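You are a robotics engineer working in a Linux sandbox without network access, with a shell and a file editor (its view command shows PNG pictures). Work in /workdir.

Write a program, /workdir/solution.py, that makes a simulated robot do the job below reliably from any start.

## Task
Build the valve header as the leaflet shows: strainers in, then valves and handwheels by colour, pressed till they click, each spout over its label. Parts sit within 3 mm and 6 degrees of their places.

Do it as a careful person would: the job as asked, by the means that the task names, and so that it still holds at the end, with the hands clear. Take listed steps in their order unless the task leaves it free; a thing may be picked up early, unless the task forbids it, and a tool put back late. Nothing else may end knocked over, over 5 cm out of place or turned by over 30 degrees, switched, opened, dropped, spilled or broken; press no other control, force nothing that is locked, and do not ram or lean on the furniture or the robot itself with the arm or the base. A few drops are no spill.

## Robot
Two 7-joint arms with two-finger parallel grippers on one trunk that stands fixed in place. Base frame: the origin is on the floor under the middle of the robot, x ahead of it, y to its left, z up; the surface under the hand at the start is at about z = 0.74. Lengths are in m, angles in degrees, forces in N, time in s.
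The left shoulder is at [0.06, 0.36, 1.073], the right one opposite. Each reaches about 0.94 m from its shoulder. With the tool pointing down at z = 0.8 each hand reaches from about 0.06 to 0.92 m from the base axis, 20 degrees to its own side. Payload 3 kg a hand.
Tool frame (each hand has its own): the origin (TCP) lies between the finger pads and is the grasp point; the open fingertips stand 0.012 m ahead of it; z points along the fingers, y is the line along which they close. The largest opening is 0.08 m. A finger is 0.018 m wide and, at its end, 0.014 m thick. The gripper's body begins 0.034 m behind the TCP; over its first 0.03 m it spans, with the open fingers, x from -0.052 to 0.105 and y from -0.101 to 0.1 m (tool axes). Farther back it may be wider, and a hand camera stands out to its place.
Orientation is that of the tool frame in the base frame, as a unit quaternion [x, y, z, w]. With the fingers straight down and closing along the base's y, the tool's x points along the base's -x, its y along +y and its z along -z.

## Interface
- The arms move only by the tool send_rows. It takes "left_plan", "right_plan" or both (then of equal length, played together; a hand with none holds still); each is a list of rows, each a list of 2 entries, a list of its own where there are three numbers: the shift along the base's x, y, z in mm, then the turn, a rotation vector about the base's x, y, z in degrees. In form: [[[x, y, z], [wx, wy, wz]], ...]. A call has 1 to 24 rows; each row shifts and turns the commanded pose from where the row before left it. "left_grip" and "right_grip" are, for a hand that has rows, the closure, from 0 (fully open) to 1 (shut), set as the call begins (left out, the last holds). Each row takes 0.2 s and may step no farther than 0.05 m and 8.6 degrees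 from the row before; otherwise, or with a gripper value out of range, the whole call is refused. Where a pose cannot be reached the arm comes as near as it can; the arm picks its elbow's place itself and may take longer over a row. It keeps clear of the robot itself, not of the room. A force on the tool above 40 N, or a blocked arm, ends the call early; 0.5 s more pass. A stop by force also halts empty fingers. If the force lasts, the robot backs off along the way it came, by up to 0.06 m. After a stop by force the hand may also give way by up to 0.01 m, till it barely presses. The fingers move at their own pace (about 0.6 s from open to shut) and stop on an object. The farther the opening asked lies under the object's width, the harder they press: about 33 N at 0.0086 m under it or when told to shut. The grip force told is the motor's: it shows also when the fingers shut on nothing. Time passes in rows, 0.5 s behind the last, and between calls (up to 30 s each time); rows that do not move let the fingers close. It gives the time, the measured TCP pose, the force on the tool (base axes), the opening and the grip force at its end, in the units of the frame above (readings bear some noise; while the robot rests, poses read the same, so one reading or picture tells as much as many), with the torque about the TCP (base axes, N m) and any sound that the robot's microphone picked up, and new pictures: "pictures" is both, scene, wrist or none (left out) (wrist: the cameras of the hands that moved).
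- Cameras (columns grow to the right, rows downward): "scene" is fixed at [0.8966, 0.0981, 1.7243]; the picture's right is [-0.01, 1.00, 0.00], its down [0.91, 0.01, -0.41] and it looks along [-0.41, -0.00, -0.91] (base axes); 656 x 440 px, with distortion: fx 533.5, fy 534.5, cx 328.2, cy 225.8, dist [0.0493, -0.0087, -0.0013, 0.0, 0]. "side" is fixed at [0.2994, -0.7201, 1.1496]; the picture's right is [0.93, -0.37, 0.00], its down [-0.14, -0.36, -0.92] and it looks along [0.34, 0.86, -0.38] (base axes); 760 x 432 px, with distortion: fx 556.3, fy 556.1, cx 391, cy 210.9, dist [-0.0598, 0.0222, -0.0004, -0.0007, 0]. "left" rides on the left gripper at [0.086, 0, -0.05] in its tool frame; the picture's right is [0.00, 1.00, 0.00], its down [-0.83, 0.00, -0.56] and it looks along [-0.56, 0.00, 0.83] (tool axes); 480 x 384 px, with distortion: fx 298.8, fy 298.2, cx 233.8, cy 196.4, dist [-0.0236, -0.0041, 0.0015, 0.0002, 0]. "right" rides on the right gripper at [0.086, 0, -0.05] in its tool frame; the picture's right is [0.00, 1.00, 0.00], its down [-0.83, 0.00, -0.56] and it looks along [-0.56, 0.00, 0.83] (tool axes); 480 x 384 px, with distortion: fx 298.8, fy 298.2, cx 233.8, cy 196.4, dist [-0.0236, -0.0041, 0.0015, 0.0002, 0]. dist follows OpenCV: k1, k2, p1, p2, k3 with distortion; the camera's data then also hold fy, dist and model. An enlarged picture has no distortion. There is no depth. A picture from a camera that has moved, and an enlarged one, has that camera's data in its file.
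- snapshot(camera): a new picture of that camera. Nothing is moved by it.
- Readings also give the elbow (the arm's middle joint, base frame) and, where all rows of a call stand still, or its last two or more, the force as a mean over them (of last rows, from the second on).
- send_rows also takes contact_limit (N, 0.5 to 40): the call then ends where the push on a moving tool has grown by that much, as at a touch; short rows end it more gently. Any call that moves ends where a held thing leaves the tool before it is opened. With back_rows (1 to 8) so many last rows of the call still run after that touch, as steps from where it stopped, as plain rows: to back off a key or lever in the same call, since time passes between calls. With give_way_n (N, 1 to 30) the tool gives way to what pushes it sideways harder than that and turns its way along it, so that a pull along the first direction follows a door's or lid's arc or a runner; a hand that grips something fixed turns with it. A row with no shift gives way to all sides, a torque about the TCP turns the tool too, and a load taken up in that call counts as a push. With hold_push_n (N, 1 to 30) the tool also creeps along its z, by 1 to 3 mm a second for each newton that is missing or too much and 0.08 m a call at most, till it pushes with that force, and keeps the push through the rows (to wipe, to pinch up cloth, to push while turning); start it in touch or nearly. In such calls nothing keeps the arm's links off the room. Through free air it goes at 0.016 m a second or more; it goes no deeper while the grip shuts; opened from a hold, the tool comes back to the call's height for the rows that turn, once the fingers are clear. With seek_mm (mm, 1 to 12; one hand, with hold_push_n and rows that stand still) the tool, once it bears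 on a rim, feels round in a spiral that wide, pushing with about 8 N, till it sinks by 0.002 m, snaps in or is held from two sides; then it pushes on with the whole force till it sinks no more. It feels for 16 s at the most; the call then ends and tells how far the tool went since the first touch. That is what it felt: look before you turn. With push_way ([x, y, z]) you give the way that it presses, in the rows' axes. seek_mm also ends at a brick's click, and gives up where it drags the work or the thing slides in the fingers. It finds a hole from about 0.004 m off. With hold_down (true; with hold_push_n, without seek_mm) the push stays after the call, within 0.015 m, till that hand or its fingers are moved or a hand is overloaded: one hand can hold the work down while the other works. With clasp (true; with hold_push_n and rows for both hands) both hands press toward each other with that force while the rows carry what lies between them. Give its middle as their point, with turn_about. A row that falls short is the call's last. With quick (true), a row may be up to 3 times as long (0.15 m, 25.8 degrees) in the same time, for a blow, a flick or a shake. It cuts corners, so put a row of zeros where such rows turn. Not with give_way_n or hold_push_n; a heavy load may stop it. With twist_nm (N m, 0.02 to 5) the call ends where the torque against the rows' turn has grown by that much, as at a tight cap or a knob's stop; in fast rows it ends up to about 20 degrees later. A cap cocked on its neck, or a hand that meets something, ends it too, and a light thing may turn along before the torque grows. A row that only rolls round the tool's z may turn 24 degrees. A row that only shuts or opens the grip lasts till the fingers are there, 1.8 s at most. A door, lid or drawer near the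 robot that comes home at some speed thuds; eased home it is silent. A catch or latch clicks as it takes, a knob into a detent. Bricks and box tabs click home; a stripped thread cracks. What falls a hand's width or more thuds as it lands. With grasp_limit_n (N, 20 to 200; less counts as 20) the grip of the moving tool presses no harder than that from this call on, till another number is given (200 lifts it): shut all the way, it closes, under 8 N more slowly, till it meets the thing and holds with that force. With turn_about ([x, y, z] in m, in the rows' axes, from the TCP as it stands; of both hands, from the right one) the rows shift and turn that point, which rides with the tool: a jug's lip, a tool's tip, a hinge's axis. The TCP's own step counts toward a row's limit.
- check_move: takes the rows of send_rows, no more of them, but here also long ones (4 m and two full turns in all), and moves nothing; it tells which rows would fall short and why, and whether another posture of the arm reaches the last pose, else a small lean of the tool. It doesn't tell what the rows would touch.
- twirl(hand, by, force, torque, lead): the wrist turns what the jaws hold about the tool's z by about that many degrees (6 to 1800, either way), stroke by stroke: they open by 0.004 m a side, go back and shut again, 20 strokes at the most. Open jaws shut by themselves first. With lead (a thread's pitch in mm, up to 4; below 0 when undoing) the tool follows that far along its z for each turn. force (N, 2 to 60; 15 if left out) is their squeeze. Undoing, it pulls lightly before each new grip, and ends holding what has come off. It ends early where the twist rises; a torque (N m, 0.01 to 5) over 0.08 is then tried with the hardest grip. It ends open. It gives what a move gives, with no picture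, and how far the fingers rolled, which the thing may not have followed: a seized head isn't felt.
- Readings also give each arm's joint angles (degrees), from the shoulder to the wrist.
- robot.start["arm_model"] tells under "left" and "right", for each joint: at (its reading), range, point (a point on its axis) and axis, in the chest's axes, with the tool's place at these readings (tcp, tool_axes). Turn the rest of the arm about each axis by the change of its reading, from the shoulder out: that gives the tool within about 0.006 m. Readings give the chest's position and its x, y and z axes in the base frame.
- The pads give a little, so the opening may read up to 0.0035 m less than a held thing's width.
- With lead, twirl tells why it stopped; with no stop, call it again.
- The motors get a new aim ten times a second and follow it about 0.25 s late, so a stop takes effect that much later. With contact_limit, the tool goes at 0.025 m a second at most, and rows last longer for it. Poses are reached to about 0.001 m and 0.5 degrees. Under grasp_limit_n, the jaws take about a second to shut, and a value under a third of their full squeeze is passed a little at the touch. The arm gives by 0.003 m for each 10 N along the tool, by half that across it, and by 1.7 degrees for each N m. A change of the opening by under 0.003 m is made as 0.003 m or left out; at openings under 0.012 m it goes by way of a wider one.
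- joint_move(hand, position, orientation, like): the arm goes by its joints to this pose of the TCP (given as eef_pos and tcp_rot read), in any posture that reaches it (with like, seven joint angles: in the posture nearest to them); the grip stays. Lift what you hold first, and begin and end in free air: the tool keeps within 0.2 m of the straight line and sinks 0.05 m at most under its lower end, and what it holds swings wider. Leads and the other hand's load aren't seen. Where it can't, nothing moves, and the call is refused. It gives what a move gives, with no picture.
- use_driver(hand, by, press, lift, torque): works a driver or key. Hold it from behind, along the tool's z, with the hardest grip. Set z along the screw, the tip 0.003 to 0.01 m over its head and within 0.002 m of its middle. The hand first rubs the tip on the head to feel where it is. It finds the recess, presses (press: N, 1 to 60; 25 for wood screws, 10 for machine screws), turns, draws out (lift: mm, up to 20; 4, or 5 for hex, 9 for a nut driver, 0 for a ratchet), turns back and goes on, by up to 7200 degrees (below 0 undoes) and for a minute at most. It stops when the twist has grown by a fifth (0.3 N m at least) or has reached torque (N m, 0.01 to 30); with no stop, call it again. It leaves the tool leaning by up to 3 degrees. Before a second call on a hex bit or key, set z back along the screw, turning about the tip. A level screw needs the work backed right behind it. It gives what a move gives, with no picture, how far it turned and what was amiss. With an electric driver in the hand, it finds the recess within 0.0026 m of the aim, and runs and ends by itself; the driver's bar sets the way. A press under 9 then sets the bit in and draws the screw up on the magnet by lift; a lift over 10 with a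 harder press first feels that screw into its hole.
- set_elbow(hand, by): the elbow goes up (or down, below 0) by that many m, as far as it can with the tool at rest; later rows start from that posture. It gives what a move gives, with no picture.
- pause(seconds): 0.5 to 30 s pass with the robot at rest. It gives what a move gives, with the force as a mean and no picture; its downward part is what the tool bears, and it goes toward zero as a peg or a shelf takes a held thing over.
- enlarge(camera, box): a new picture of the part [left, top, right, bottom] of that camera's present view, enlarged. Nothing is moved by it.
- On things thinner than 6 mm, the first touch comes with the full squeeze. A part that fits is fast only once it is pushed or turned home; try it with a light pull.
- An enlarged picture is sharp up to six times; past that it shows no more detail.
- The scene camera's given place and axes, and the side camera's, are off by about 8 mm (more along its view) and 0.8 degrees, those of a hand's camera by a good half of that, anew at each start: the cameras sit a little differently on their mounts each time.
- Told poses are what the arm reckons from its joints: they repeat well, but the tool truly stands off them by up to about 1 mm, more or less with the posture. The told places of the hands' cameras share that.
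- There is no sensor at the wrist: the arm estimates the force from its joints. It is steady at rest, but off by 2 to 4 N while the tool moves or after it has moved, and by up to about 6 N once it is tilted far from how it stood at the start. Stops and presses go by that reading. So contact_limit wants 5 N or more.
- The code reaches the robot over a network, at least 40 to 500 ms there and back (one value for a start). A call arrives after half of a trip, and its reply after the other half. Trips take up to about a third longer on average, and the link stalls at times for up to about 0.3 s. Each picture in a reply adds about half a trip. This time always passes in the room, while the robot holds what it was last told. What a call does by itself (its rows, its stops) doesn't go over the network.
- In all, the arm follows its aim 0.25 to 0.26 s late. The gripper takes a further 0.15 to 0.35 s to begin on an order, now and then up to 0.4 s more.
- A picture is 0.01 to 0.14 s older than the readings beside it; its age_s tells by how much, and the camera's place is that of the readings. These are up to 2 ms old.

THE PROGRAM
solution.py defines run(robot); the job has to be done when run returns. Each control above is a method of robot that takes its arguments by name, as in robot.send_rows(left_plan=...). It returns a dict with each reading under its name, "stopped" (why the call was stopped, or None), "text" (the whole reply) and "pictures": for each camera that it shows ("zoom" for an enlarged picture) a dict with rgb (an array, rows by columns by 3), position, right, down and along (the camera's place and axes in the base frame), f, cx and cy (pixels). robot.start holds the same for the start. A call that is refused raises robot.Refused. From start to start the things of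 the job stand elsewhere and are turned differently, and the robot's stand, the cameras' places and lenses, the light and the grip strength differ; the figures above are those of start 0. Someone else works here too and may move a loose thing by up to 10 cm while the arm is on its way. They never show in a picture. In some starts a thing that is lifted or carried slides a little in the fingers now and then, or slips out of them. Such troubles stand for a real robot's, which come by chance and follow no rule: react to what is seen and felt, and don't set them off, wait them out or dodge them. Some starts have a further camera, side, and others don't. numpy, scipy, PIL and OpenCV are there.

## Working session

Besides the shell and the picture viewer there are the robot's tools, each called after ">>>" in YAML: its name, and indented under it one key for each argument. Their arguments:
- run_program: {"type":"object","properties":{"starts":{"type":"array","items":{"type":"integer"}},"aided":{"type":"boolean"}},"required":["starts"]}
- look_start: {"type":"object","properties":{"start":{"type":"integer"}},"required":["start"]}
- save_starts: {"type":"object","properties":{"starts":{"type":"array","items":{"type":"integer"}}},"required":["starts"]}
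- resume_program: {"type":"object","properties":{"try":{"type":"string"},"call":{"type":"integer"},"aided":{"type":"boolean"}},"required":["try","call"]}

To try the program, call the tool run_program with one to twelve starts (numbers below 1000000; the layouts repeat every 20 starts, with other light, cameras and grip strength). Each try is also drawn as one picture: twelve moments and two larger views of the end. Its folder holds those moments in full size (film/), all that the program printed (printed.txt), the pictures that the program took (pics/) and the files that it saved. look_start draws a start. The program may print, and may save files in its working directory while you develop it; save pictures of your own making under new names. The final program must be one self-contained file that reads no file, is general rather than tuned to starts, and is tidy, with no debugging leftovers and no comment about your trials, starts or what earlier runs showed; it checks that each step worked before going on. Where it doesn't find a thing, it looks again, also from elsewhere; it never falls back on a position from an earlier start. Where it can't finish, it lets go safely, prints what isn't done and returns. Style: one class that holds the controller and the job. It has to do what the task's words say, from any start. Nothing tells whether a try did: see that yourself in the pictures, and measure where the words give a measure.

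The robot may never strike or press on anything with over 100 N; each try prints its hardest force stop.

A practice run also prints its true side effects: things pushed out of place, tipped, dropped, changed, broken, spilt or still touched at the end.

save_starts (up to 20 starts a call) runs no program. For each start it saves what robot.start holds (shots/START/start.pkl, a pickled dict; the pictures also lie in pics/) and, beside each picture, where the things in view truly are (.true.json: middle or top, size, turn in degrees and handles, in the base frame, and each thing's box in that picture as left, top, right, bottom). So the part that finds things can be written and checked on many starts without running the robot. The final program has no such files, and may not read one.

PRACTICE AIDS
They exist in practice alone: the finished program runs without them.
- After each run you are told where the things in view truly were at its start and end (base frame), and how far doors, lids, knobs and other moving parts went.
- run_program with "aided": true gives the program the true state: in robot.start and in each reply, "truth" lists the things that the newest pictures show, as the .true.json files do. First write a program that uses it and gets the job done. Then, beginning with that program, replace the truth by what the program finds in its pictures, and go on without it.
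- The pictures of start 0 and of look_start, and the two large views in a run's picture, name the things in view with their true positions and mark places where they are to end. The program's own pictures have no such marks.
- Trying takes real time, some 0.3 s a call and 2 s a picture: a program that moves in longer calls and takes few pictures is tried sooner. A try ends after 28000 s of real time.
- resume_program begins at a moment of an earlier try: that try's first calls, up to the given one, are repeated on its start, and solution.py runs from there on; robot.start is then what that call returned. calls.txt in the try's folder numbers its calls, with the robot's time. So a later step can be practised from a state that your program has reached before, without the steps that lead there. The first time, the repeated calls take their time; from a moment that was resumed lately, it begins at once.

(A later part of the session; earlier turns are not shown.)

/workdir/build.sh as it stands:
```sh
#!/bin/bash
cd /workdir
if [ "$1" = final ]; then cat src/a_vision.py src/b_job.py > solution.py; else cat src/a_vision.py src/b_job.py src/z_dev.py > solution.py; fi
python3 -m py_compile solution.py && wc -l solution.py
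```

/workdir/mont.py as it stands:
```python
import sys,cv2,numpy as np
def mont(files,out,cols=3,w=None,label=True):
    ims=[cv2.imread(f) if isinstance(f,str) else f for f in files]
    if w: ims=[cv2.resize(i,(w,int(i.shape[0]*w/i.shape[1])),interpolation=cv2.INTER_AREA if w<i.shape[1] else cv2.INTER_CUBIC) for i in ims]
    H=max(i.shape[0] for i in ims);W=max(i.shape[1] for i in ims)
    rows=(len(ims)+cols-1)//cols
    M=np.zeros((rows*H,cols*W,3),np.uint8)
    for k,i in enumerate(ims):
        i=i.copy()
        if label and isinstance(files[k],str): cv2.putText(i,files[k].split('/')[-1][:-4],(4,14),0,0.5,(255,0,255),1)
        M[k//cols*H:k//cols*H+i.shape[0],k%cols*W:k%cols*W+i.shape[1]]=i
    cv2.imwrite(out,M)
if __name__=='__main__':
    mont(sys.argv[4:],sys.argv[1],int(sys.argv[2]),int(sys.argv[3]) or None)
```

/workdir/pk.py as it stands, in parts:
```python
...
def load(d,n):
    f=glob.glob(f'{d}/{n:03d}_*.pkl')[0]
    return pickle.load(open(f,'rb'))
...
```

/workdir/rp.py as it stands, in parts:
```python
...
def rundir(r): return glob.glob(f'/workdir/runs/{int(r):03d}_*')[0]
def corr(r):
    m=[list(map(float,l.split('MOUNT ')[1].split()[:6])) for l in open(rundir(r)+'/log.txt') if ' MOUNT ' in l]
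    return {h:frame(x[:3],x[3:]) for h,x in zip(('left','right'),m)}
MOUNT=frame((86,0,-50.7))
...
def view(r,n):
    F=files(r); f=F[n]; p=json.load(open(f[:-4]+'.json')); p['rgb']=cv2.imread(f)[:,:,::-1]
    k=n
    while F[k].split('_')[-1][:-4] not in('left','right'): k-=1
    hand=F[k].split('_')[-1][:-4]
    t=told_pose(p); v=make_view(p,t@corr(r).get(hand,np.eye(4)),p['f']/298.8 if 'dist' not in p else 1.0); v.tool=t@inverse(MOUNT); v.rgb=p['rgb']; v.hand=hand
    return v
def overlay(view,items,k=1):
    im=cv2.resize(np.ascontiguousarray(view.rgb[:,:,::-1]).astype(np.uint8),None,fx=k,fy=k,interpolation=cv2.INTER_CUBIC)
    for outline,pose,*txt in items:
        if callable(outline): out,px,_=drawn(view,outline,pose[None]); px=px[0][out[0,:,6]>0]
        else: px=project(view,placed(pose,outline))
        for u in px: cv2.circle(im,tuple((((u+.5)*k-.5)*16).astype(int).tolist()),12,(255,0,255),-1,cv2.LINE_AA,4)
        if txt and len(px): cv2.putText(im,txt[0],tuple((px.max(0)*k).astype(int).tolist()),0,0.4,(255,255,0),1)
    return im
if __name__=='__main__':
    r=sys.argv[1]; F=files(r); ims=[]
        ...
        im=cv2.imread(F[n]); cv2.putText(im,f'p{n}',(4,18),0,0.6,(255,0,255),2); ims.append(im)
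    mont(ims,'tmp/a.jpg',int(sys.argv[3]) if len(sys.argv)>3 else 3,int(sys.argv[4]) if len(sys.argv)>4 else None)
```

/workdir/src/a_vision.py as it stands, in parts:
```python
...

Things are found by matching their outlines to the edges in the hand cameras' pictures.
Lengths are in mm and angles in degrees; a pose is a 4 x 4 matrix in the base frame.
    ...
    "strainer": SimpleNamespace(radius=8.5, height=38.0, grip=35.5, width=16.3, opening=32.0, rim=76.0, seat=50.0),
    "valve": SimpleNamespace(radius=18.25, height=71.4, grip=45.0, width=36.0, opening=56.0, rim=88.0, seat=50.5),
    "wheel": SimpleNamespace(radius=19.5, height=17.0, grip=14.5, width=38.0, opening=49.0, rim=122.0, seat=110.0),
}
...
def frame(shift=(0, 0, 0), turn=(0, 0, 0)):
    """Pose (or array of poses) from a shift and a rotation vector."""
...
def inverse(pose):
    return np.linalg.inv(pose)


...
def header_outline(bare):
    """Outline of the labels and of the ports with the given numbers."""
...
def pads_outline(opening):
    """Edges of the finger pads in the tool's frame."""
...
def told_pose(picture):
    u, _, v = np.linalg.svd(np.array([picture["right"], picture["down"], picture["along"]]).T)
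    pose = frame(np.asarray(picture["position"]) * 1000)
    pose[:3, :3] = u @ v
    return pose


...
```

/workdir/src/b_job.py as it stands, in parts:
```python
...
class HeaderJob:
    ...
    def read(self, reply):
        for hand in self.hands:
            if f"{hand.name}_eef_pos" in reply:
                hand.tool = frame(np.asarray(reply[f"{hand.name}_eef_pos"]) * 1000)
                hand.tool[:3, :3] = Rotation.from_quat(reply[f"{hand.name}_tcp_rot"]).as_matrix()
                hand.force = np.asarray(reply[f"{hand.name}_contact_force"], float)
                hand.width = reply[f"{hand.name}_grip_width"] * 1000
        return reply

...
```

View /workdir/runs/010_start0/film.png

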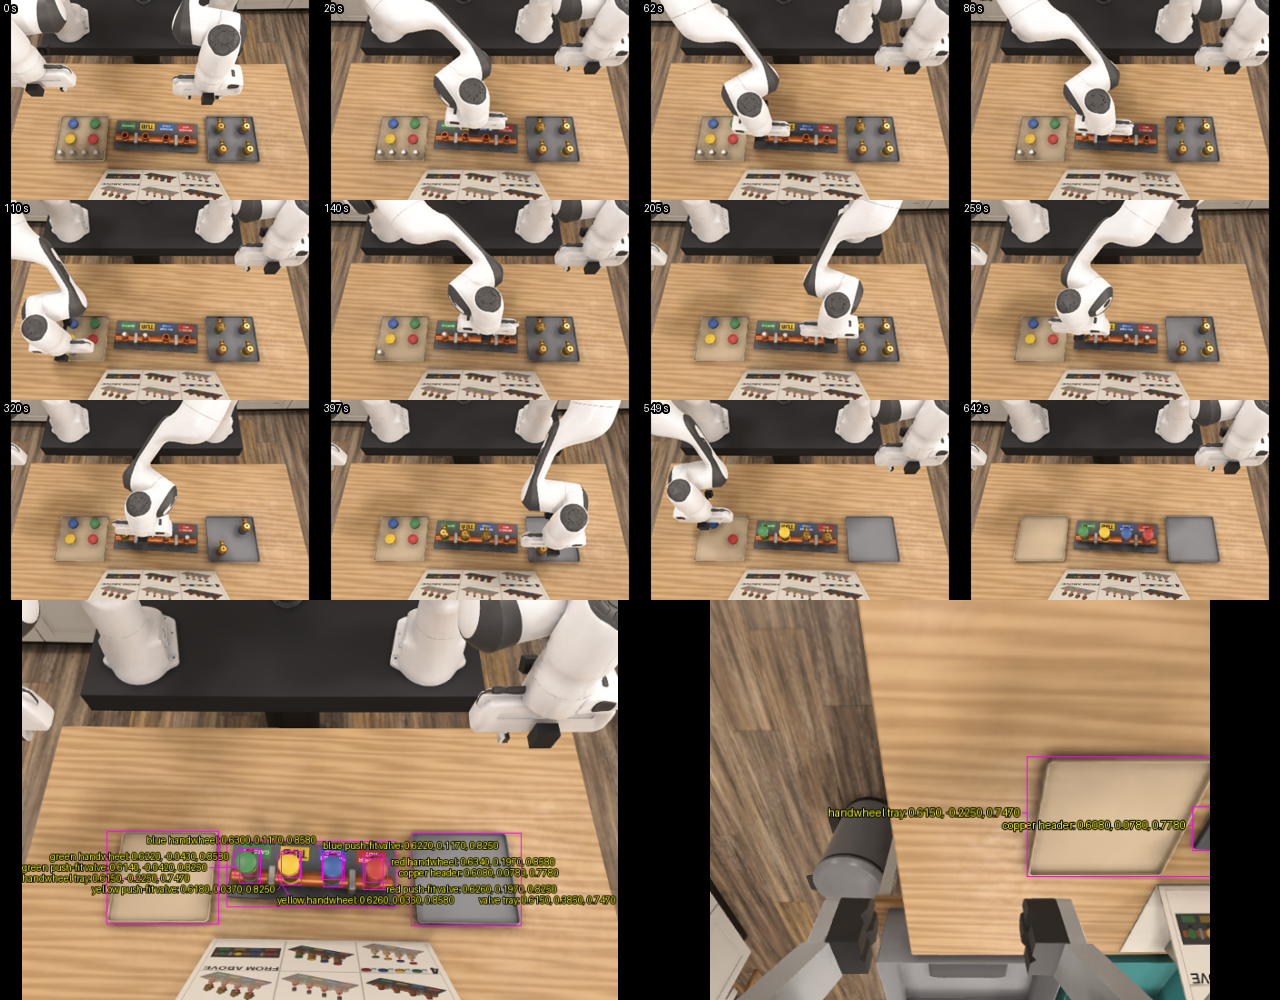

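```bash
cd /workdir && ls runs/010_start0 runs/010_start0/film | head -40; sed -i 's/rim=88.0, seat=50.5/rim=88.0, seat=49.0/; s/rim=122.0, seat=110.0/rim=120.5, seat=109.0/' src/a_vision.py && ./build.sh
```

```text
runs/010_start0:
calls.txt
film
film.png
log.txt
pics
printed.txt
solution.py

runs/010_start0/film:
00_0s.png
01_26s.png
02_62s.png
03_86s.png
04_110s.png
05_140s.png
06_205s.png
07_259s.png
08_320s.png
09_397s.png
10_549s.png
11_642s.png
1140 solution.py
```

>>> run_program:
  starts: [15,17,3,14]
  aided: true

```text
start 15: the program ran to its end; ended at 773 s after 512 calls; force stops 0; side effects: none; picture: runs/011_start15/film.png
truly, at the start (base frame, m): copper header middle [0.707, 0.172, 0.778], turned -101.0 degrees; mesh strainer middle [0.781, -0.056, 0.764], turned -90.0 degrees; mesh strainer middle [0.781, -0.102, 0.764], turned -90.0 degrees; mesh strainer middle [0.781, -0.148, 0.764], turned -90.0 degrees; mesh strainer middle [0.781, -0.194, 0.764], turned -90.0 degrees; red push-fit valve middle [0.762, 0.435, 0.781], turned -90.0 degrees; red handwheel middle [0.723, -0.08, 0.753], turned -90.0 degrees; blue push-fit valve middle [0.672, 0.535, 0.781], turned -90.0 degrees; blue handwheel middle [0.657, -0.17, 0.753], turned -90.0 degrees; yellow push-fit valve middle [0.762, 0.535, 0.781], turned -90.0 degrees; yellow handwheel middle [0.723, -0.17, 0.753], turned -90.0 degrees; green push-fit valve middle [0.672, 0.435, 0.781], turned -90.0 degrees; green handwheel middle [0.657, -0.08, 0.753], turned -90.0 degrees; handwheel tray middle [0.715, -0.125, 0.747], turned -90.0 degrees; valve tray middle [0.715, 0.485, 0.747], turned -90.0 degrees
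truly, at the end (base frame, m): copper header middle [0.707, 0.172, 0.778], turned -101.0 degrees; mesh strainer middle [0.703, 0.05, 0.809], turned -121.0 degrees; mesh strainer middle [0.719, 0.129, 0.809], turned -101.0 degrees; mesh strainer middle [0.735, 0.207, 0.809], turned -101.0 degrees; mesh strainer middle [0.75, 0.285, 0.809], turned -101.0 degrees; red push-fit valve middle [0.742, 0.288, 0.825], turned -101.0 degrees; red handwheel middle [0.75, 0.288, 0.858], turned -100.0 degrees; blue push-fit valve middle [0.726, 0.209, 0.825], turned -101.0 degrees; blue handwheel middle [0.734, 0.207, 0.858], turned -101.0 degrees; yellow push-fit valve middle [0.711, 0.13, 0.825], turned -101.0 degrees; yellow handwheel middle [0.719, 0.129, 0.858], turned -101.0 degrees; green push-fit valve middle [0.695, 0.052, 0.825], turned -101.0 degrees; green handwheel middle [0.703, 0.05, 0.858], turned -101.0 degrees; valve tray middle [0.715, 0.485, 0.747], turned -90.0 degrees
The header is built.
calls 512 time 773 cpu 20

start 17: the program ran to its end; ended at 909 s after 582 calls; force stops 0; side effects: none; picture: runs/011_start17/film.png
truly, at the start (base frame, m): copper header middle [0.721, -0.029, 0.778], turned -95.0 degrees; mesh strainer middle [0.781, -0.256, 0.764], turned -90.0 degrees; mesh strainer middle [0.781, -0.302, 0.764], turned -90.0 degrees; mesh strainer middle [0.781, -0.348, 0.764], turned -90.0 degrees; mesh strainer middle [0.781, -0.394, 0.764], turned -90.0 degrees; red push-fit valve middle [0.762, 0.235, 0.781], turned -90.0 degrees; red handwheel middle [0.723, -0.28, 0.753], turned -90.0 degrees; blue push-fit valve middle [0.672, 0.335, 0.781], turned -90.0 degrees; blue handwheel middle [0.657, -0.37,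 0.753], turned -90.0 degrees; yellow push-fit valve middle [0.762, 0.335, 0.781], turned -90.0 degrees; yellow handwheel middle [0.723, -0.37, 0.753], turned -90.0 degrees; green push-fit valve middle [0.672, 0.235, 0.781], turned -90.0 degrees; green handwheel middle [0.657, -0.28, 0.753], turned -90.0 degrees; handwheel tray middle [0.715, -0.325, 0.747], turned -90.0 degrees; valve tray middle [0.715, 0.285, 0.747], turned -90.0 degrees
truly, at the end (base frame, m): copper header middle [0.721, -0.029, 0.778], turned -95.0 degrees; mesh strainer middle [0.729, -0.15, 0.809], turned -123.0 degrees; mesh strainer middle [0.737, -0.071, 0.809], turned -96.0 degrees; mesh strainer middle [0.745, 0.009, 0.809], turned -95.0 degrees; mesh strainer middle [0.752, 0.088, 0.809], turned -96.0 degrees; red push-fit valve middle [0.744, 0.089, 0.825], turned -95.0 degrees; red handwheel middle [0.752, 0.089, 0.858], turned -95.0 degrees; blue push-fit valve middle [0.737, 0.01, 0.825], turned -95.0 degrees; blue handwheel middle [0.745, 0.009, 0.858], turned -95.0 degrees; yellow push-fit valve middle [0.73, -0.07, 0.825], turned -95.0 degrees; yellow handwheel middle [0.738, -0.071, 0.858], turned -94.0 degrees; green push-fit valve middle [0.722, -0.149, 0.826], turned -95.0 degrees; green handwheel middle [0.731, -0.149, 0.858], turned -95.0 degrees; handwheel tray middle [0.715, -0.325, 0.747], turned -90.0 degrees; valve tray middle [0.715, 0.285, 0.747], turned -90.0 degrees
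strainer 2: the strainer did not go home
strainer 2: the strainer did not go home
valve 1: the valve is not where it was
The header is built.
calls 582 time 908 cpu 22

start 3: the program ran to its end; ended at 743 s after 454 calls; force stops 0; side effects: none; picture: runs/011_start3/film.png
truly, at the start (base frame, m): copper header middle [0.612, 0.08, 0.778], turned -75.0 degrees; mesh strainer middle [0.681, -0.156, 0.764], turned -90.0 degrees; mesh strainer middle [0.681, -0.202, 0.764], turned -90.0 degrees; mesh strainer middle [0.681, -0.248, 0.764], turned -90.0 degrees; mesh strainer middle [0.681, -0.294, 0.764], turned -90.0 degrees; red push-fit valve middle [0.662, 0.335, 0.781], turned -90.0 degrees; red handwheel middle [0.623, -0.18, 0.753], turned -90.0 degrees; blue push-fit valve middle [0.572, 0.435, 0.781], turned -90.0 degrees; blue handwheel middle [0.557, -0.27, 0.753], turned -90.0 degrees; yellow push-fit valve middle [0.662, 0.435, 0.781], turned -90.0 degrees; yellow handwheel middle [0.623, -0.27, 0.753], turned -90.0 degrees; green push-fit valve middle [0.572, 0.335, 0.781], turned -90.0 degrees; green handwheel middle [0.557, -0.18, 0.753], turned -90.0 degrees; valve tray middle [0.615, 0.385, 0.747], turned -90.0 degrees; header leaflet middle [0.83, 0.089, 0.873], turned -91.0 degrees; handwheel tray middle [0.615, -0.225, 0.747], turned -90.0 degrees
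truly, at the end (base frame, m): copper header middle [0.612, 0.08, 0.778], turned -75.0 degrees; mesh strainer middle [0.663, -0.031, 0.809], turned -74.0 degrees; mesh strainer middle [0.643, 0.046, 0.809], turned -75.0 degrees; mesh strainer middle [0.622, 0.124, 0.809], turned -75.0 degrees; mesh strainer middle [0.601, 0.202, 0.809], turned -75.0 degrees; red push-fit valve middle [0.593, 0.199, 0.825], turned -75.0 degrees; red handwheel middle [0.601, 0.201, 0.858], turned -74.0 degrees; blue push-fit valve middle [0.614, 0.122, 0.825], turned -75.0 degrees; blue handwheel middle [0.621, 0.124, 0.858], turned -75.0 degrees; yellow push-fit valve middle [0.634, 0.044, 0.825], turned -75.0 degrees; yellow handwheel middle [0.642, 0.046, 0.858], turned -75.0 degrees; green push-fit valve middle [0.655, -0.033, 0.825], turned -75.0 degrees; green handwheel middle [0.663, -0.031, 0.858], turned -75.0 degrees; valve tray middle [0.615, 0.386, 0.747], turned -90.0 degrees; handwheel tray middle [0.615, -0.225, 0.747], turned -90.0 degrees
The header is built.
calls 454 time 743 cpu 15

start 14: the program ran to its end; ended at 620 s after 447 calls; force stops 0; side effects: none; picture: runs/011_start14/film.png
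truly, at the start (base frame, m): copper header middle [0.617, 0.08, 0.778], turned -102.0 degrees; mesh strainer middle [0.686, -0.16, 0.764], turned -95.0 degrees; mesh strainer middle [0.682, -0.206, 0.764], turned -95.0 degrees; mesh strainer middle [0.679, -0.252, 0.764], turned -95.0 degrees; mesh strainer middle [0.675, -0.297, 0.764], turned -95.0 degrees; red push-fit valve middle [0.662, 0.335, 0.781], turned -90.0 degrees; red handwheel middle [0.626, -0.179, 0.753], turned -95.0 degrees; blue push-fit valve middle [0.572, 0.435, 0.781], turned -90.0 degrees; blue handwheel middle [0.553, -0.263, 0.753], turned -95.0 degrees; yellow push-fit valve middle [0.662, 0.435, 0.781], turned -90.0 degrees; yellow handwheel middle [0.619, -0.269, 0.753], turned -95.0 degrees; green push-fit valve middle [0.572, 0.335, 0.781], turned -90.0 degrees; green handwheel middle [0.561, -0.174, 0.753], turned -95.0 degrees; handwheel tray middle [0.615, -0.223, 0.747], turned -95.0 degrees; valve tray middle [0.615, 0.385, 0.747], turned -90.0 degrees; header leaflet middle [0.832, 0.089, 0.873], turned -90.0 degrees
truly, at the end (base frame, m): copper header middle [0.617, 0.08, 0.778], turned -102.0 degrees; mesh strainer middle [0.612, -0.042, 0.809], turned -119.0 degrees; mesh strainer middle [0.629, 0.037, 0.809], turned -107.0 degrees; mesh strainer middle [0.646, 0.115, 0.809], turned -107.0 degrees; mesh strainer middle [0.663, 0.193, 0.809], turned -107.0 degrees; red push-fit valve middle [0.655, 0.194, 0.825], turned -102.0 degrees; red handwheel middle [0.664, 0.192, 0.858], turned -102.0 degrees; blue push-fit valve middle [0.638, 0.117, 0.825], turned -102.0 degrees; blue handwheel middle [0.646, 0.117, 0.858], turned -102.0 degrees; yellow push-fit valve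 middle [0.621, 0.038, 0.825], turned -102.0 degrees; yellow handwheel middle [0.628, 0.036, 0.858], turned -102.0 degrees; green push-fit valve middle [0.603, -0.039, 0.825], turned -102.0 degrees; green handwheel middle [0.612, -0.04, 0.858], turned -102.0 degrees; valve tray middle [0.615, 0.385, 0.747], turned -90.0 degrees; handwheel tray middle [0.615, -0.223, 0.747], turned -95.0 degrees
The header is built.
calls 447 time 620 cpu 15
```

```bash
cd /workdir; grep "PRINT strainer" -B32 runs/011_start17/log.txt | cut -c1-170 | head -80; grep "PRINT valve" -B14 -A25 runs/011_start17/log.txt | cut -c1-170; cat runs/011_*/log.txt | grep " MOUNT "
```

```text
[53 p23]   MOUNTED strainer 0 0.50 -0.7 0.2 50.1 r 0.3 -0.8 0.0 ERR 1.3 -0.3 0.1 yaw -33 tilt 0 mesh s
[53 p23] install strainer 1
[53 p23] pick right strainer None 0.91 780.7 -302.9 748.3 r 0.0 0.0 0.0 None
[54 p23]       r 11 781.1 -302.7 860.4 r 0.0 -0.1 -0.1 F -0.9 -0.7 0.9 w 32.2  
[56 p25]     zoomfit strainer None 0.87 781.5 -348.2 745.1 r 0.0 0.0 -0.0
[57 p26]     zoomfit strainer None 0.86 781.7 -302.3 745.0 r 0.0 0.0 -0.0
[58 p27]     zoomfit strainer None 0.27 713.1 -287.4 751.3 r 0.0 0.0 -0.0
[58 p27]   note strainer None 0.60 781.3 -394.2 745.1 r 0.0 0.0 0.0 ERR 0.3 -0.2 0.1 yaw 0 tilt 0 mesh s
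[58 p27]   note strainer None 0.87 781.5 -348.2 745.1 r 0.0 0.0 -0.0 ERR 0.5 -0.2 0.1 yaw 0 tilt 0 mesh s
[58 p27]   note strainer None 0.86 781.7 -302.3 745.0 r 0.0 0.0 -0.0 ERR 0.7 -0.3 -0.0 yaw 0 tilt 0 mesh s
[58 p27]   AGAIN strainer None 0.86 781.7 -302.3 745.0 r 0.0 0.0 -0.0 ERR 0.7 -0.3 -0.0 yaw 0 tilt 0 mesh s
[59 p27]       r 5 781.2 -302.4 801.9 r -0.1 -0.1 -0.1 F 1.9 0.5 0.6 w 32.2  
[60 p28]   AGAIN strainer None 0.72 781.5 -302.5 744.8 r 0.0 0.0 -0.0 ERR 0.5 -0.5 -0.2 yaw 0 tilt 0 mesh s
[61 p28]       r 5 781.5 -302.6 780.6 r -0.1 -0.1 -0.1 F 1.3 -0.8 3.3 w 32.2  
[62 p28]       r 1 781.6 -302.6 780.7 r -0.1 -0.1 -0.1 F 1.3 -0.8 3.3 w 16.3  
[63 p28]       r 16 781.4 -302.5 886.8 r 0.0 -0.1 -0.1 F -0.7 0.5 0.5 w 16.3  
[63 p28] mount right 1
[64 p28]       r 14 739.2 -70.5 886.5 r -0.3 -0.1 -5.3 F -0.8 0.6 1.2 w 16.3  
[66 p30]   HELD strainer 0.72 was -0.2 0.0 -35.9 r 0.1 0.1 0.1 now -0.8 0.0 -35.4 r 0.1 -0.4 0.1
[66 p30]     fit_header 0.83
[66 p30]   header True 742.1 -31.4 739.6 r -0.1 -0.1 -5.4 ERR 1.2 -0.7 -0.4 yaw -5 tilt 0 copper
[67 p30]       r 4 739.1 -71.3 856.4 r -0.1 0.3 -5.3 F 0.5 0.3 1.1 w 16.3  
[69 p32]   HELD strainer 0.70 was -0.8 0.0 -35.4 r 0.1 -0.4 0.1 now -0.9 0.2 -35.4 r 0.1 -0.5 0.1
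[69 p32]     fit_header 0.86
[69 p32]   header True 742.0 -31.3 739.9 r -0.1 -0.1 -5.4 ERR 1.1 -0.5 -0.1 yaw -5 tilt 0 copper
[69 p32]   HOME 739.3 -71.2 825.3 r -0.1 0.5 -5.4
[70 p32]       r 3 739.2 -71.3 853.5 r -0.1 0.3 -5.3 F 0.6 0.9 1.5 w 16.3  
[71 p32]       r 3 739.3 -71.2 849.8 r -0.1 0.3 -5.3 F 0.5 1.8 2.2 w 16.3  
[72 p32]       r 3 738.9 -71.0 849.3 r -0.1 0.5 -5.3 F -1.6 1.4 4.9 w 16.3  
[73 p32]       r 3 738.8 -70.7 848.9 r -0.1 0.5 -5.3 F -4.8 0.9 10.8 w 16.3  
[74 p32]       r 4 739.1 -71.6 848.9 r -0.1 0.3 -5.3 F 1.2 1.2 0.6 w 16.3  
[75 p32]       r 6 738.8 -71.6 858.8 r -0.1 0.3 -5.3 F 0.8 1.4 -0.2 w 16.3  
[75 p32] PRINT strainer 2: the strainer did not go home
[75 p32] back_off right
[76 p32]       r 4 739.1 -71.7 886.8 r -0.1 0.3 -5.3 F 1.2 -0.7 0.1 w 16.3  
[76 p32] mount right 1
[77 p32]       r 3 739.4 -70.6 886.4 r -0.1 0.3 -5.3 F 0.7 -1.0 0.5 w 16.3  
[79 p34]   HELD strainer 0.70 was -0.9 0.2 -35.4 r 0.1 -0.5 0.1 now -1.7 0.0 -35.4 r -0.0 1.1 0.1
[79 p34]     fit_header 0.84
[79 p34]   header True 742.4 -31.3 739.4 r -0.1 -0.1 -5.4 ERR 1.4 -0.5 -0.6 yaw -5 tilt 0 copper
[80 p34]       r 4 739.0 -71.5 855.9 r 0.0 -0.9 -5.3 F 1.6 -0.4 -0.8 w 16.3  
[82 p36]   HELD strainer 0.72 was -1.7 0.0 -35.4 r -0.0 1.1 0.1 now -1.8 0.1 -35.3 r 0.1 1.0 0.1
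[82 p36]     fit_header 0.85
[82 p36]   header True 742.0 -31.3 739.8 r -0.1 -0.1 -5.4 ERR 1.0 -0.6 -0.2 yaw -5 tilt 0 copper
[82 p36]   HOME 739.3 -71.2 825.3 r -0.1 -1.0 -5.4
[83 p36]       r 3 739.6 -71.3 852.4 r 0.0 -0.9 -5.3 F 1.8 0.0 0.3 w 16.3  
[84 p36]       r 3 739.6 -71.2 850.0 r 0.0 -0.9 -5.3 F 1.7 0.3 0.3 w 16.3  
[85 p36]       r 3 738.9 -70.9 849.0 r 0.0 -0.9 -5.3 F -1.2 -0.1 4.8 w 16.3  
[86 p36]       r 3 739.0 -70.9 848.9 r 0.1 -0.8 -5.8 F -4.0 -0.5 9.8 w 16.3  
[87 p36]       r 4 739.2 -71.3 849.1 r 0.1 -0.7 -5.8 F -0.9 1.1 1.8 w 16.3  
[88 p36]       r 6 739.3 -71.0 859.4 r 0.0 -0.9 -5.7 F 1.9 -0.1 1.0 w 16.3  
[88 p36] PRINT strainer 2: the strainer did not go home
[211 p73]       l 1 679.7 235.2 789.6 r -0.1 -0.1 -0.1 F -0.4 -0.6 -0.1 w 35.9  
[212 p73]       l 16 679.8 235.5 895.6 r -0.1 -0.1 -0.1 F 0.0 1.9 -2.6 w 35.9  
[212 p73] put_down left
[213 p73]       l 20 575.2 -15.3 836.0 r -0.1 -0.1 -0.1 F -0.7 0.4 -1.6 w 35.9  
[215 p75]   HELD valve 0.82 was 0.4 0.0 -44.9 r 0.1 0.1 0.1 now -0.3 0.1 -44.5 r 0.1 0.2 0.1
[216 p75]       l 5 576.3 -15.2 795.8 r -0.1 -0.1 -0.1 F -0.5 0.2 -1.7 w 35.9  
[217 p75]       l 11 576.1 -15.1 786.6 r -0.1 -0.1 -0.1 F 0.2 -0.5 -1.2 w 35.9  
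[218 p75]       l 1 576.1 -15.2 786.7 r -0.1 -0.1 -0.1 F 0.3 -0.4 0.0 w 55.9  
[219 p75]       l 8 575.7 -15.3 846.8 r -0.1 -0.1 -0.1 F 0.5 1.1 -1.0 w 55.9  
[219 p75] pick right valve green 0.79 575.9 -15.1 746.0 r 0.0 0.0 0.0 green
[220 p75]       l 21 450.2 432.4 1025.8 r -0.1 -0.1 -0.1 F -0.6 -0.6 0.1 w 55.9  
[221 p75]       r 24 574.7 -16.9 861.9 r 0.0 0.0 -0.1 F 1.3 2.5 1.8 w 56.2  
[222 p75]       r 2 575.6 -15.1 861.5 r 0.1 0.0 -0.1 F 0.9 2.1 1.6 w 56.2  
[223 p76]   note valve None 0.70 576.5 -15.4 740.0 r 0.0 0.0 -0.0 ERR 0.7 -0.4 0.0 yaw 0 tilt 0 green 
[223 p76] PRINT valve 1: the valve is not where it was
[223 p76] back_off right
[224 p76]       r 2 575.6 -15.1 861.6 r 0.1 0.0 -0.1 F 0.8 2.2 1.6 w 56.2  
[224 p76] pick right valve None 0.70 576.5 -15.4 740.0 r 0.0 0.0 -0.0 green
[225 p76]       r 3 576.1 -16.0 860.7 r 0.1 0.0 -0.1 F 0.9 2.0 1.6 w 56.2  
[226 p77]   note valve green 0.70 576.7 -15.4 739.9 r 0.0 0.0 -0.5 ERR 0.9 -0.4 -0.1 yaw 0 tilt 0 green 
[226 p77]   AGAIN valve green 0.70 576.7 -15.4 739.9 r 0.0 0.0 -0.5 ERR 0.9 -0.4 -0.1 yaw 0 tilt 0 green 
[227 p77]       r 4 576.6 -15.2 830.2 r 0.1 0.0 -0.1 F 2.5 0.6 1.8 w 56.2  
[228 p78]   AGAIN valve green 0.77 577.0 -15.5 740.0 r 0.0 0.0 -0.1 ERR 1.2 -0.5 0.0 yaw 0 tilt 0 green 
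[229 p78]       r 7 577.4 -15.6 785.4 r 0.1 0.0 -0.1 F 3.0 -0.1 0.6 w 56.2  
[230 p78]       r 1 577.3 -15.6 785.7 r 0.0 0.1 -0.1 F 3.7 -0.2 0.8 w 35.9  
[231 p78]       r 16 577.1 -15.3 895.5 r -0.1 0.1 -0.1 F 0.9 1.2 -2.7 w 35.9  
[231 p78] mount right 0
[232 p78]       r 13 730.3 -150.0 908.4 r -0.1 0.2 -5.2 F 0.8 -0.5 -1.5 w 35.9  
[234 p80]   HELD valve 0.79 was -0.2 -0.0 -45.7 r 0.0 -0.1 0.0 now -1.0 -0.1 -45.1 r -0.1 -0.5 0.0
[234 p80]     fit_header 0.70
[234 p80]   header True 742.6 -31.4 739.8 r -0.1 -0.0 -5.4 ERR 1.6 -0.6 -0.2 yaw -5 tilt 0 copper
[235 p80]       r 4 732.7 -151.0 878.0 r -0.1 0.2 -5.2 F 0.8 -0.1 -1.1 w 35.9  
[237 p82]   HELD valve 0.80 was -1.0 -0.1 -45.1 r -0.1 -0.5 0.0 now -1.1 -0.1 -45.2 r -0.1 -0.5 0.0
[237 p82]     fit_header 0.75
[237 p82]   header True 742.2 -31.3 739.7 r -0.1 -0.0 -5.4 ERR 1.3 -0.5 -0.3 yaw -5 tilt 0 copper
[237 p82]   HOME 732.4 -150.8 834.0 r 0.1 0.5 -5.4
[238 p82]       r 3 732.3 -150.5 875.6 r 0.2 0.6 -5.2 F 1.3 0.0 -1.2 w 35.9  
[239 p82]       r 3 732.2 -150.3 872.1 r 0.2 0.6 -5.7 F 1.1 0.1 0.5 w 35.9  
[240 p82]       r 3 732.6 -151.2 869.1 r 0.2 0.6 -5.7 F 1.1 -0.7 0.0 w 35.9  
[241 p82]       r 3 732.3 -151.5 866.6 r 0.2 0.6 -5.7 F 1.7 0.1 0.7 w 35.9  
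[7 p2]   MOUNT -1.51 -3.97 4.93 -0.75 -0.07 0.33 header 637.8 75.7 740.4 r 0.0 -0.0 -12.4
[15 p5]   MOUNT 1.06 2.03 5.90 0.11 -0.27 0.28 header 633.8 77.3 741.4 r 0.0 -0.0 -11.8
[7 p2]   MOUNT -0.03 -4.21 -3.94 -0.56 0.05 -0.41 header 726.2 168.4 739.9 r 0.0 -0.0 -11.1
[15 p5]   MOUNT 3.24 -2.30 -4.20 0.09 0.45 -0.13 header 725.8 168.2 739.7 r -0.0 0.0 -11.2
[7 p2]   MOUNT 1.11 -6.21 -3.08 -0.18 -0.16 -0.05 header 745.3 -30.9 739.8 r -0.0 -0.0 -5.0
[14 p5]   MOUNT 9.83 -2.31 5.18 -0.60 0.46 0.08 header 738.9 -39.8 746.0 r -0.0 -0.0 -5.5
[7 p2]   MOUNT 7.32 2.21 1.26 -0.12 -0.04 0.30 header 613.0 158.7 737.4 r -0.0 -0.0 15.3
[17 p6]   MOUNT 0.59 0.08 0.03 0.03 -0.25 0.12 header 631.5 86.1 739.9 r 0.0 0.0 15.0
[25 p9]   MOUNT 0.14 -0.64 8.19 0.06 0.38 -0.10 header 631.9 85.8 740.1 r 0.0 -0.0 15.1
```

```bash
cd /workdir && sed -i 's|def rundir(r): .*|def rundir(r): return glob.glob(f"/workdir/runs/{int(str(r).split(chr(95))[0]):03d}_start{str(r).split(chr(95))[1] if chr(95) in str(r) else chr(42)}")[0]|' rp.py && cat > tmp/t3.py <<'E'
exec(open('rp.py').read().split("if __name__")[0])
import pickle
def toolpose(st,h):
    T=frame(np.array(st[h+'_eef_pos'])*1000); T[:3,:3]=Rotation.from_quat(st[h+'_tcp_rot']).as_matrix(); return T
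ims=[]
for r,ns in(('11_14',(0,1,2)),('11_14',(3,4,5)),('11_17',(0,1,2)),('11_17',(3,4,5))):
    st=pickle.load(open(f"shots/{r.split('_')[1]}/start.pkl",'rb'))
    V=[view(r,n) for n in ns]; h=V[0].hand
    M=inverse(toolpose(st,h))@told_pose(st['pictures'][h])
    for v in V: v.tool=v.pose@inverse(corr(r)[h])@inverse(M)
    l=[l for l in open(rundir(r)+'/log.txt') if ' MOUNT ' in l][h=='right'].split('header')[1].replace('r','').split(); l=list(map(float,l)); H=frame(l[:3],l[3:])
    for v in V[::2]: ims.append(overlay(v,[(pads_outline(80),v.tool),(header_outline(range(4)),H)],1.5))
mont(ims,'tmp/a.jpg',2)
E
python3 tmp/t3.py
```

```text
(no output)
```

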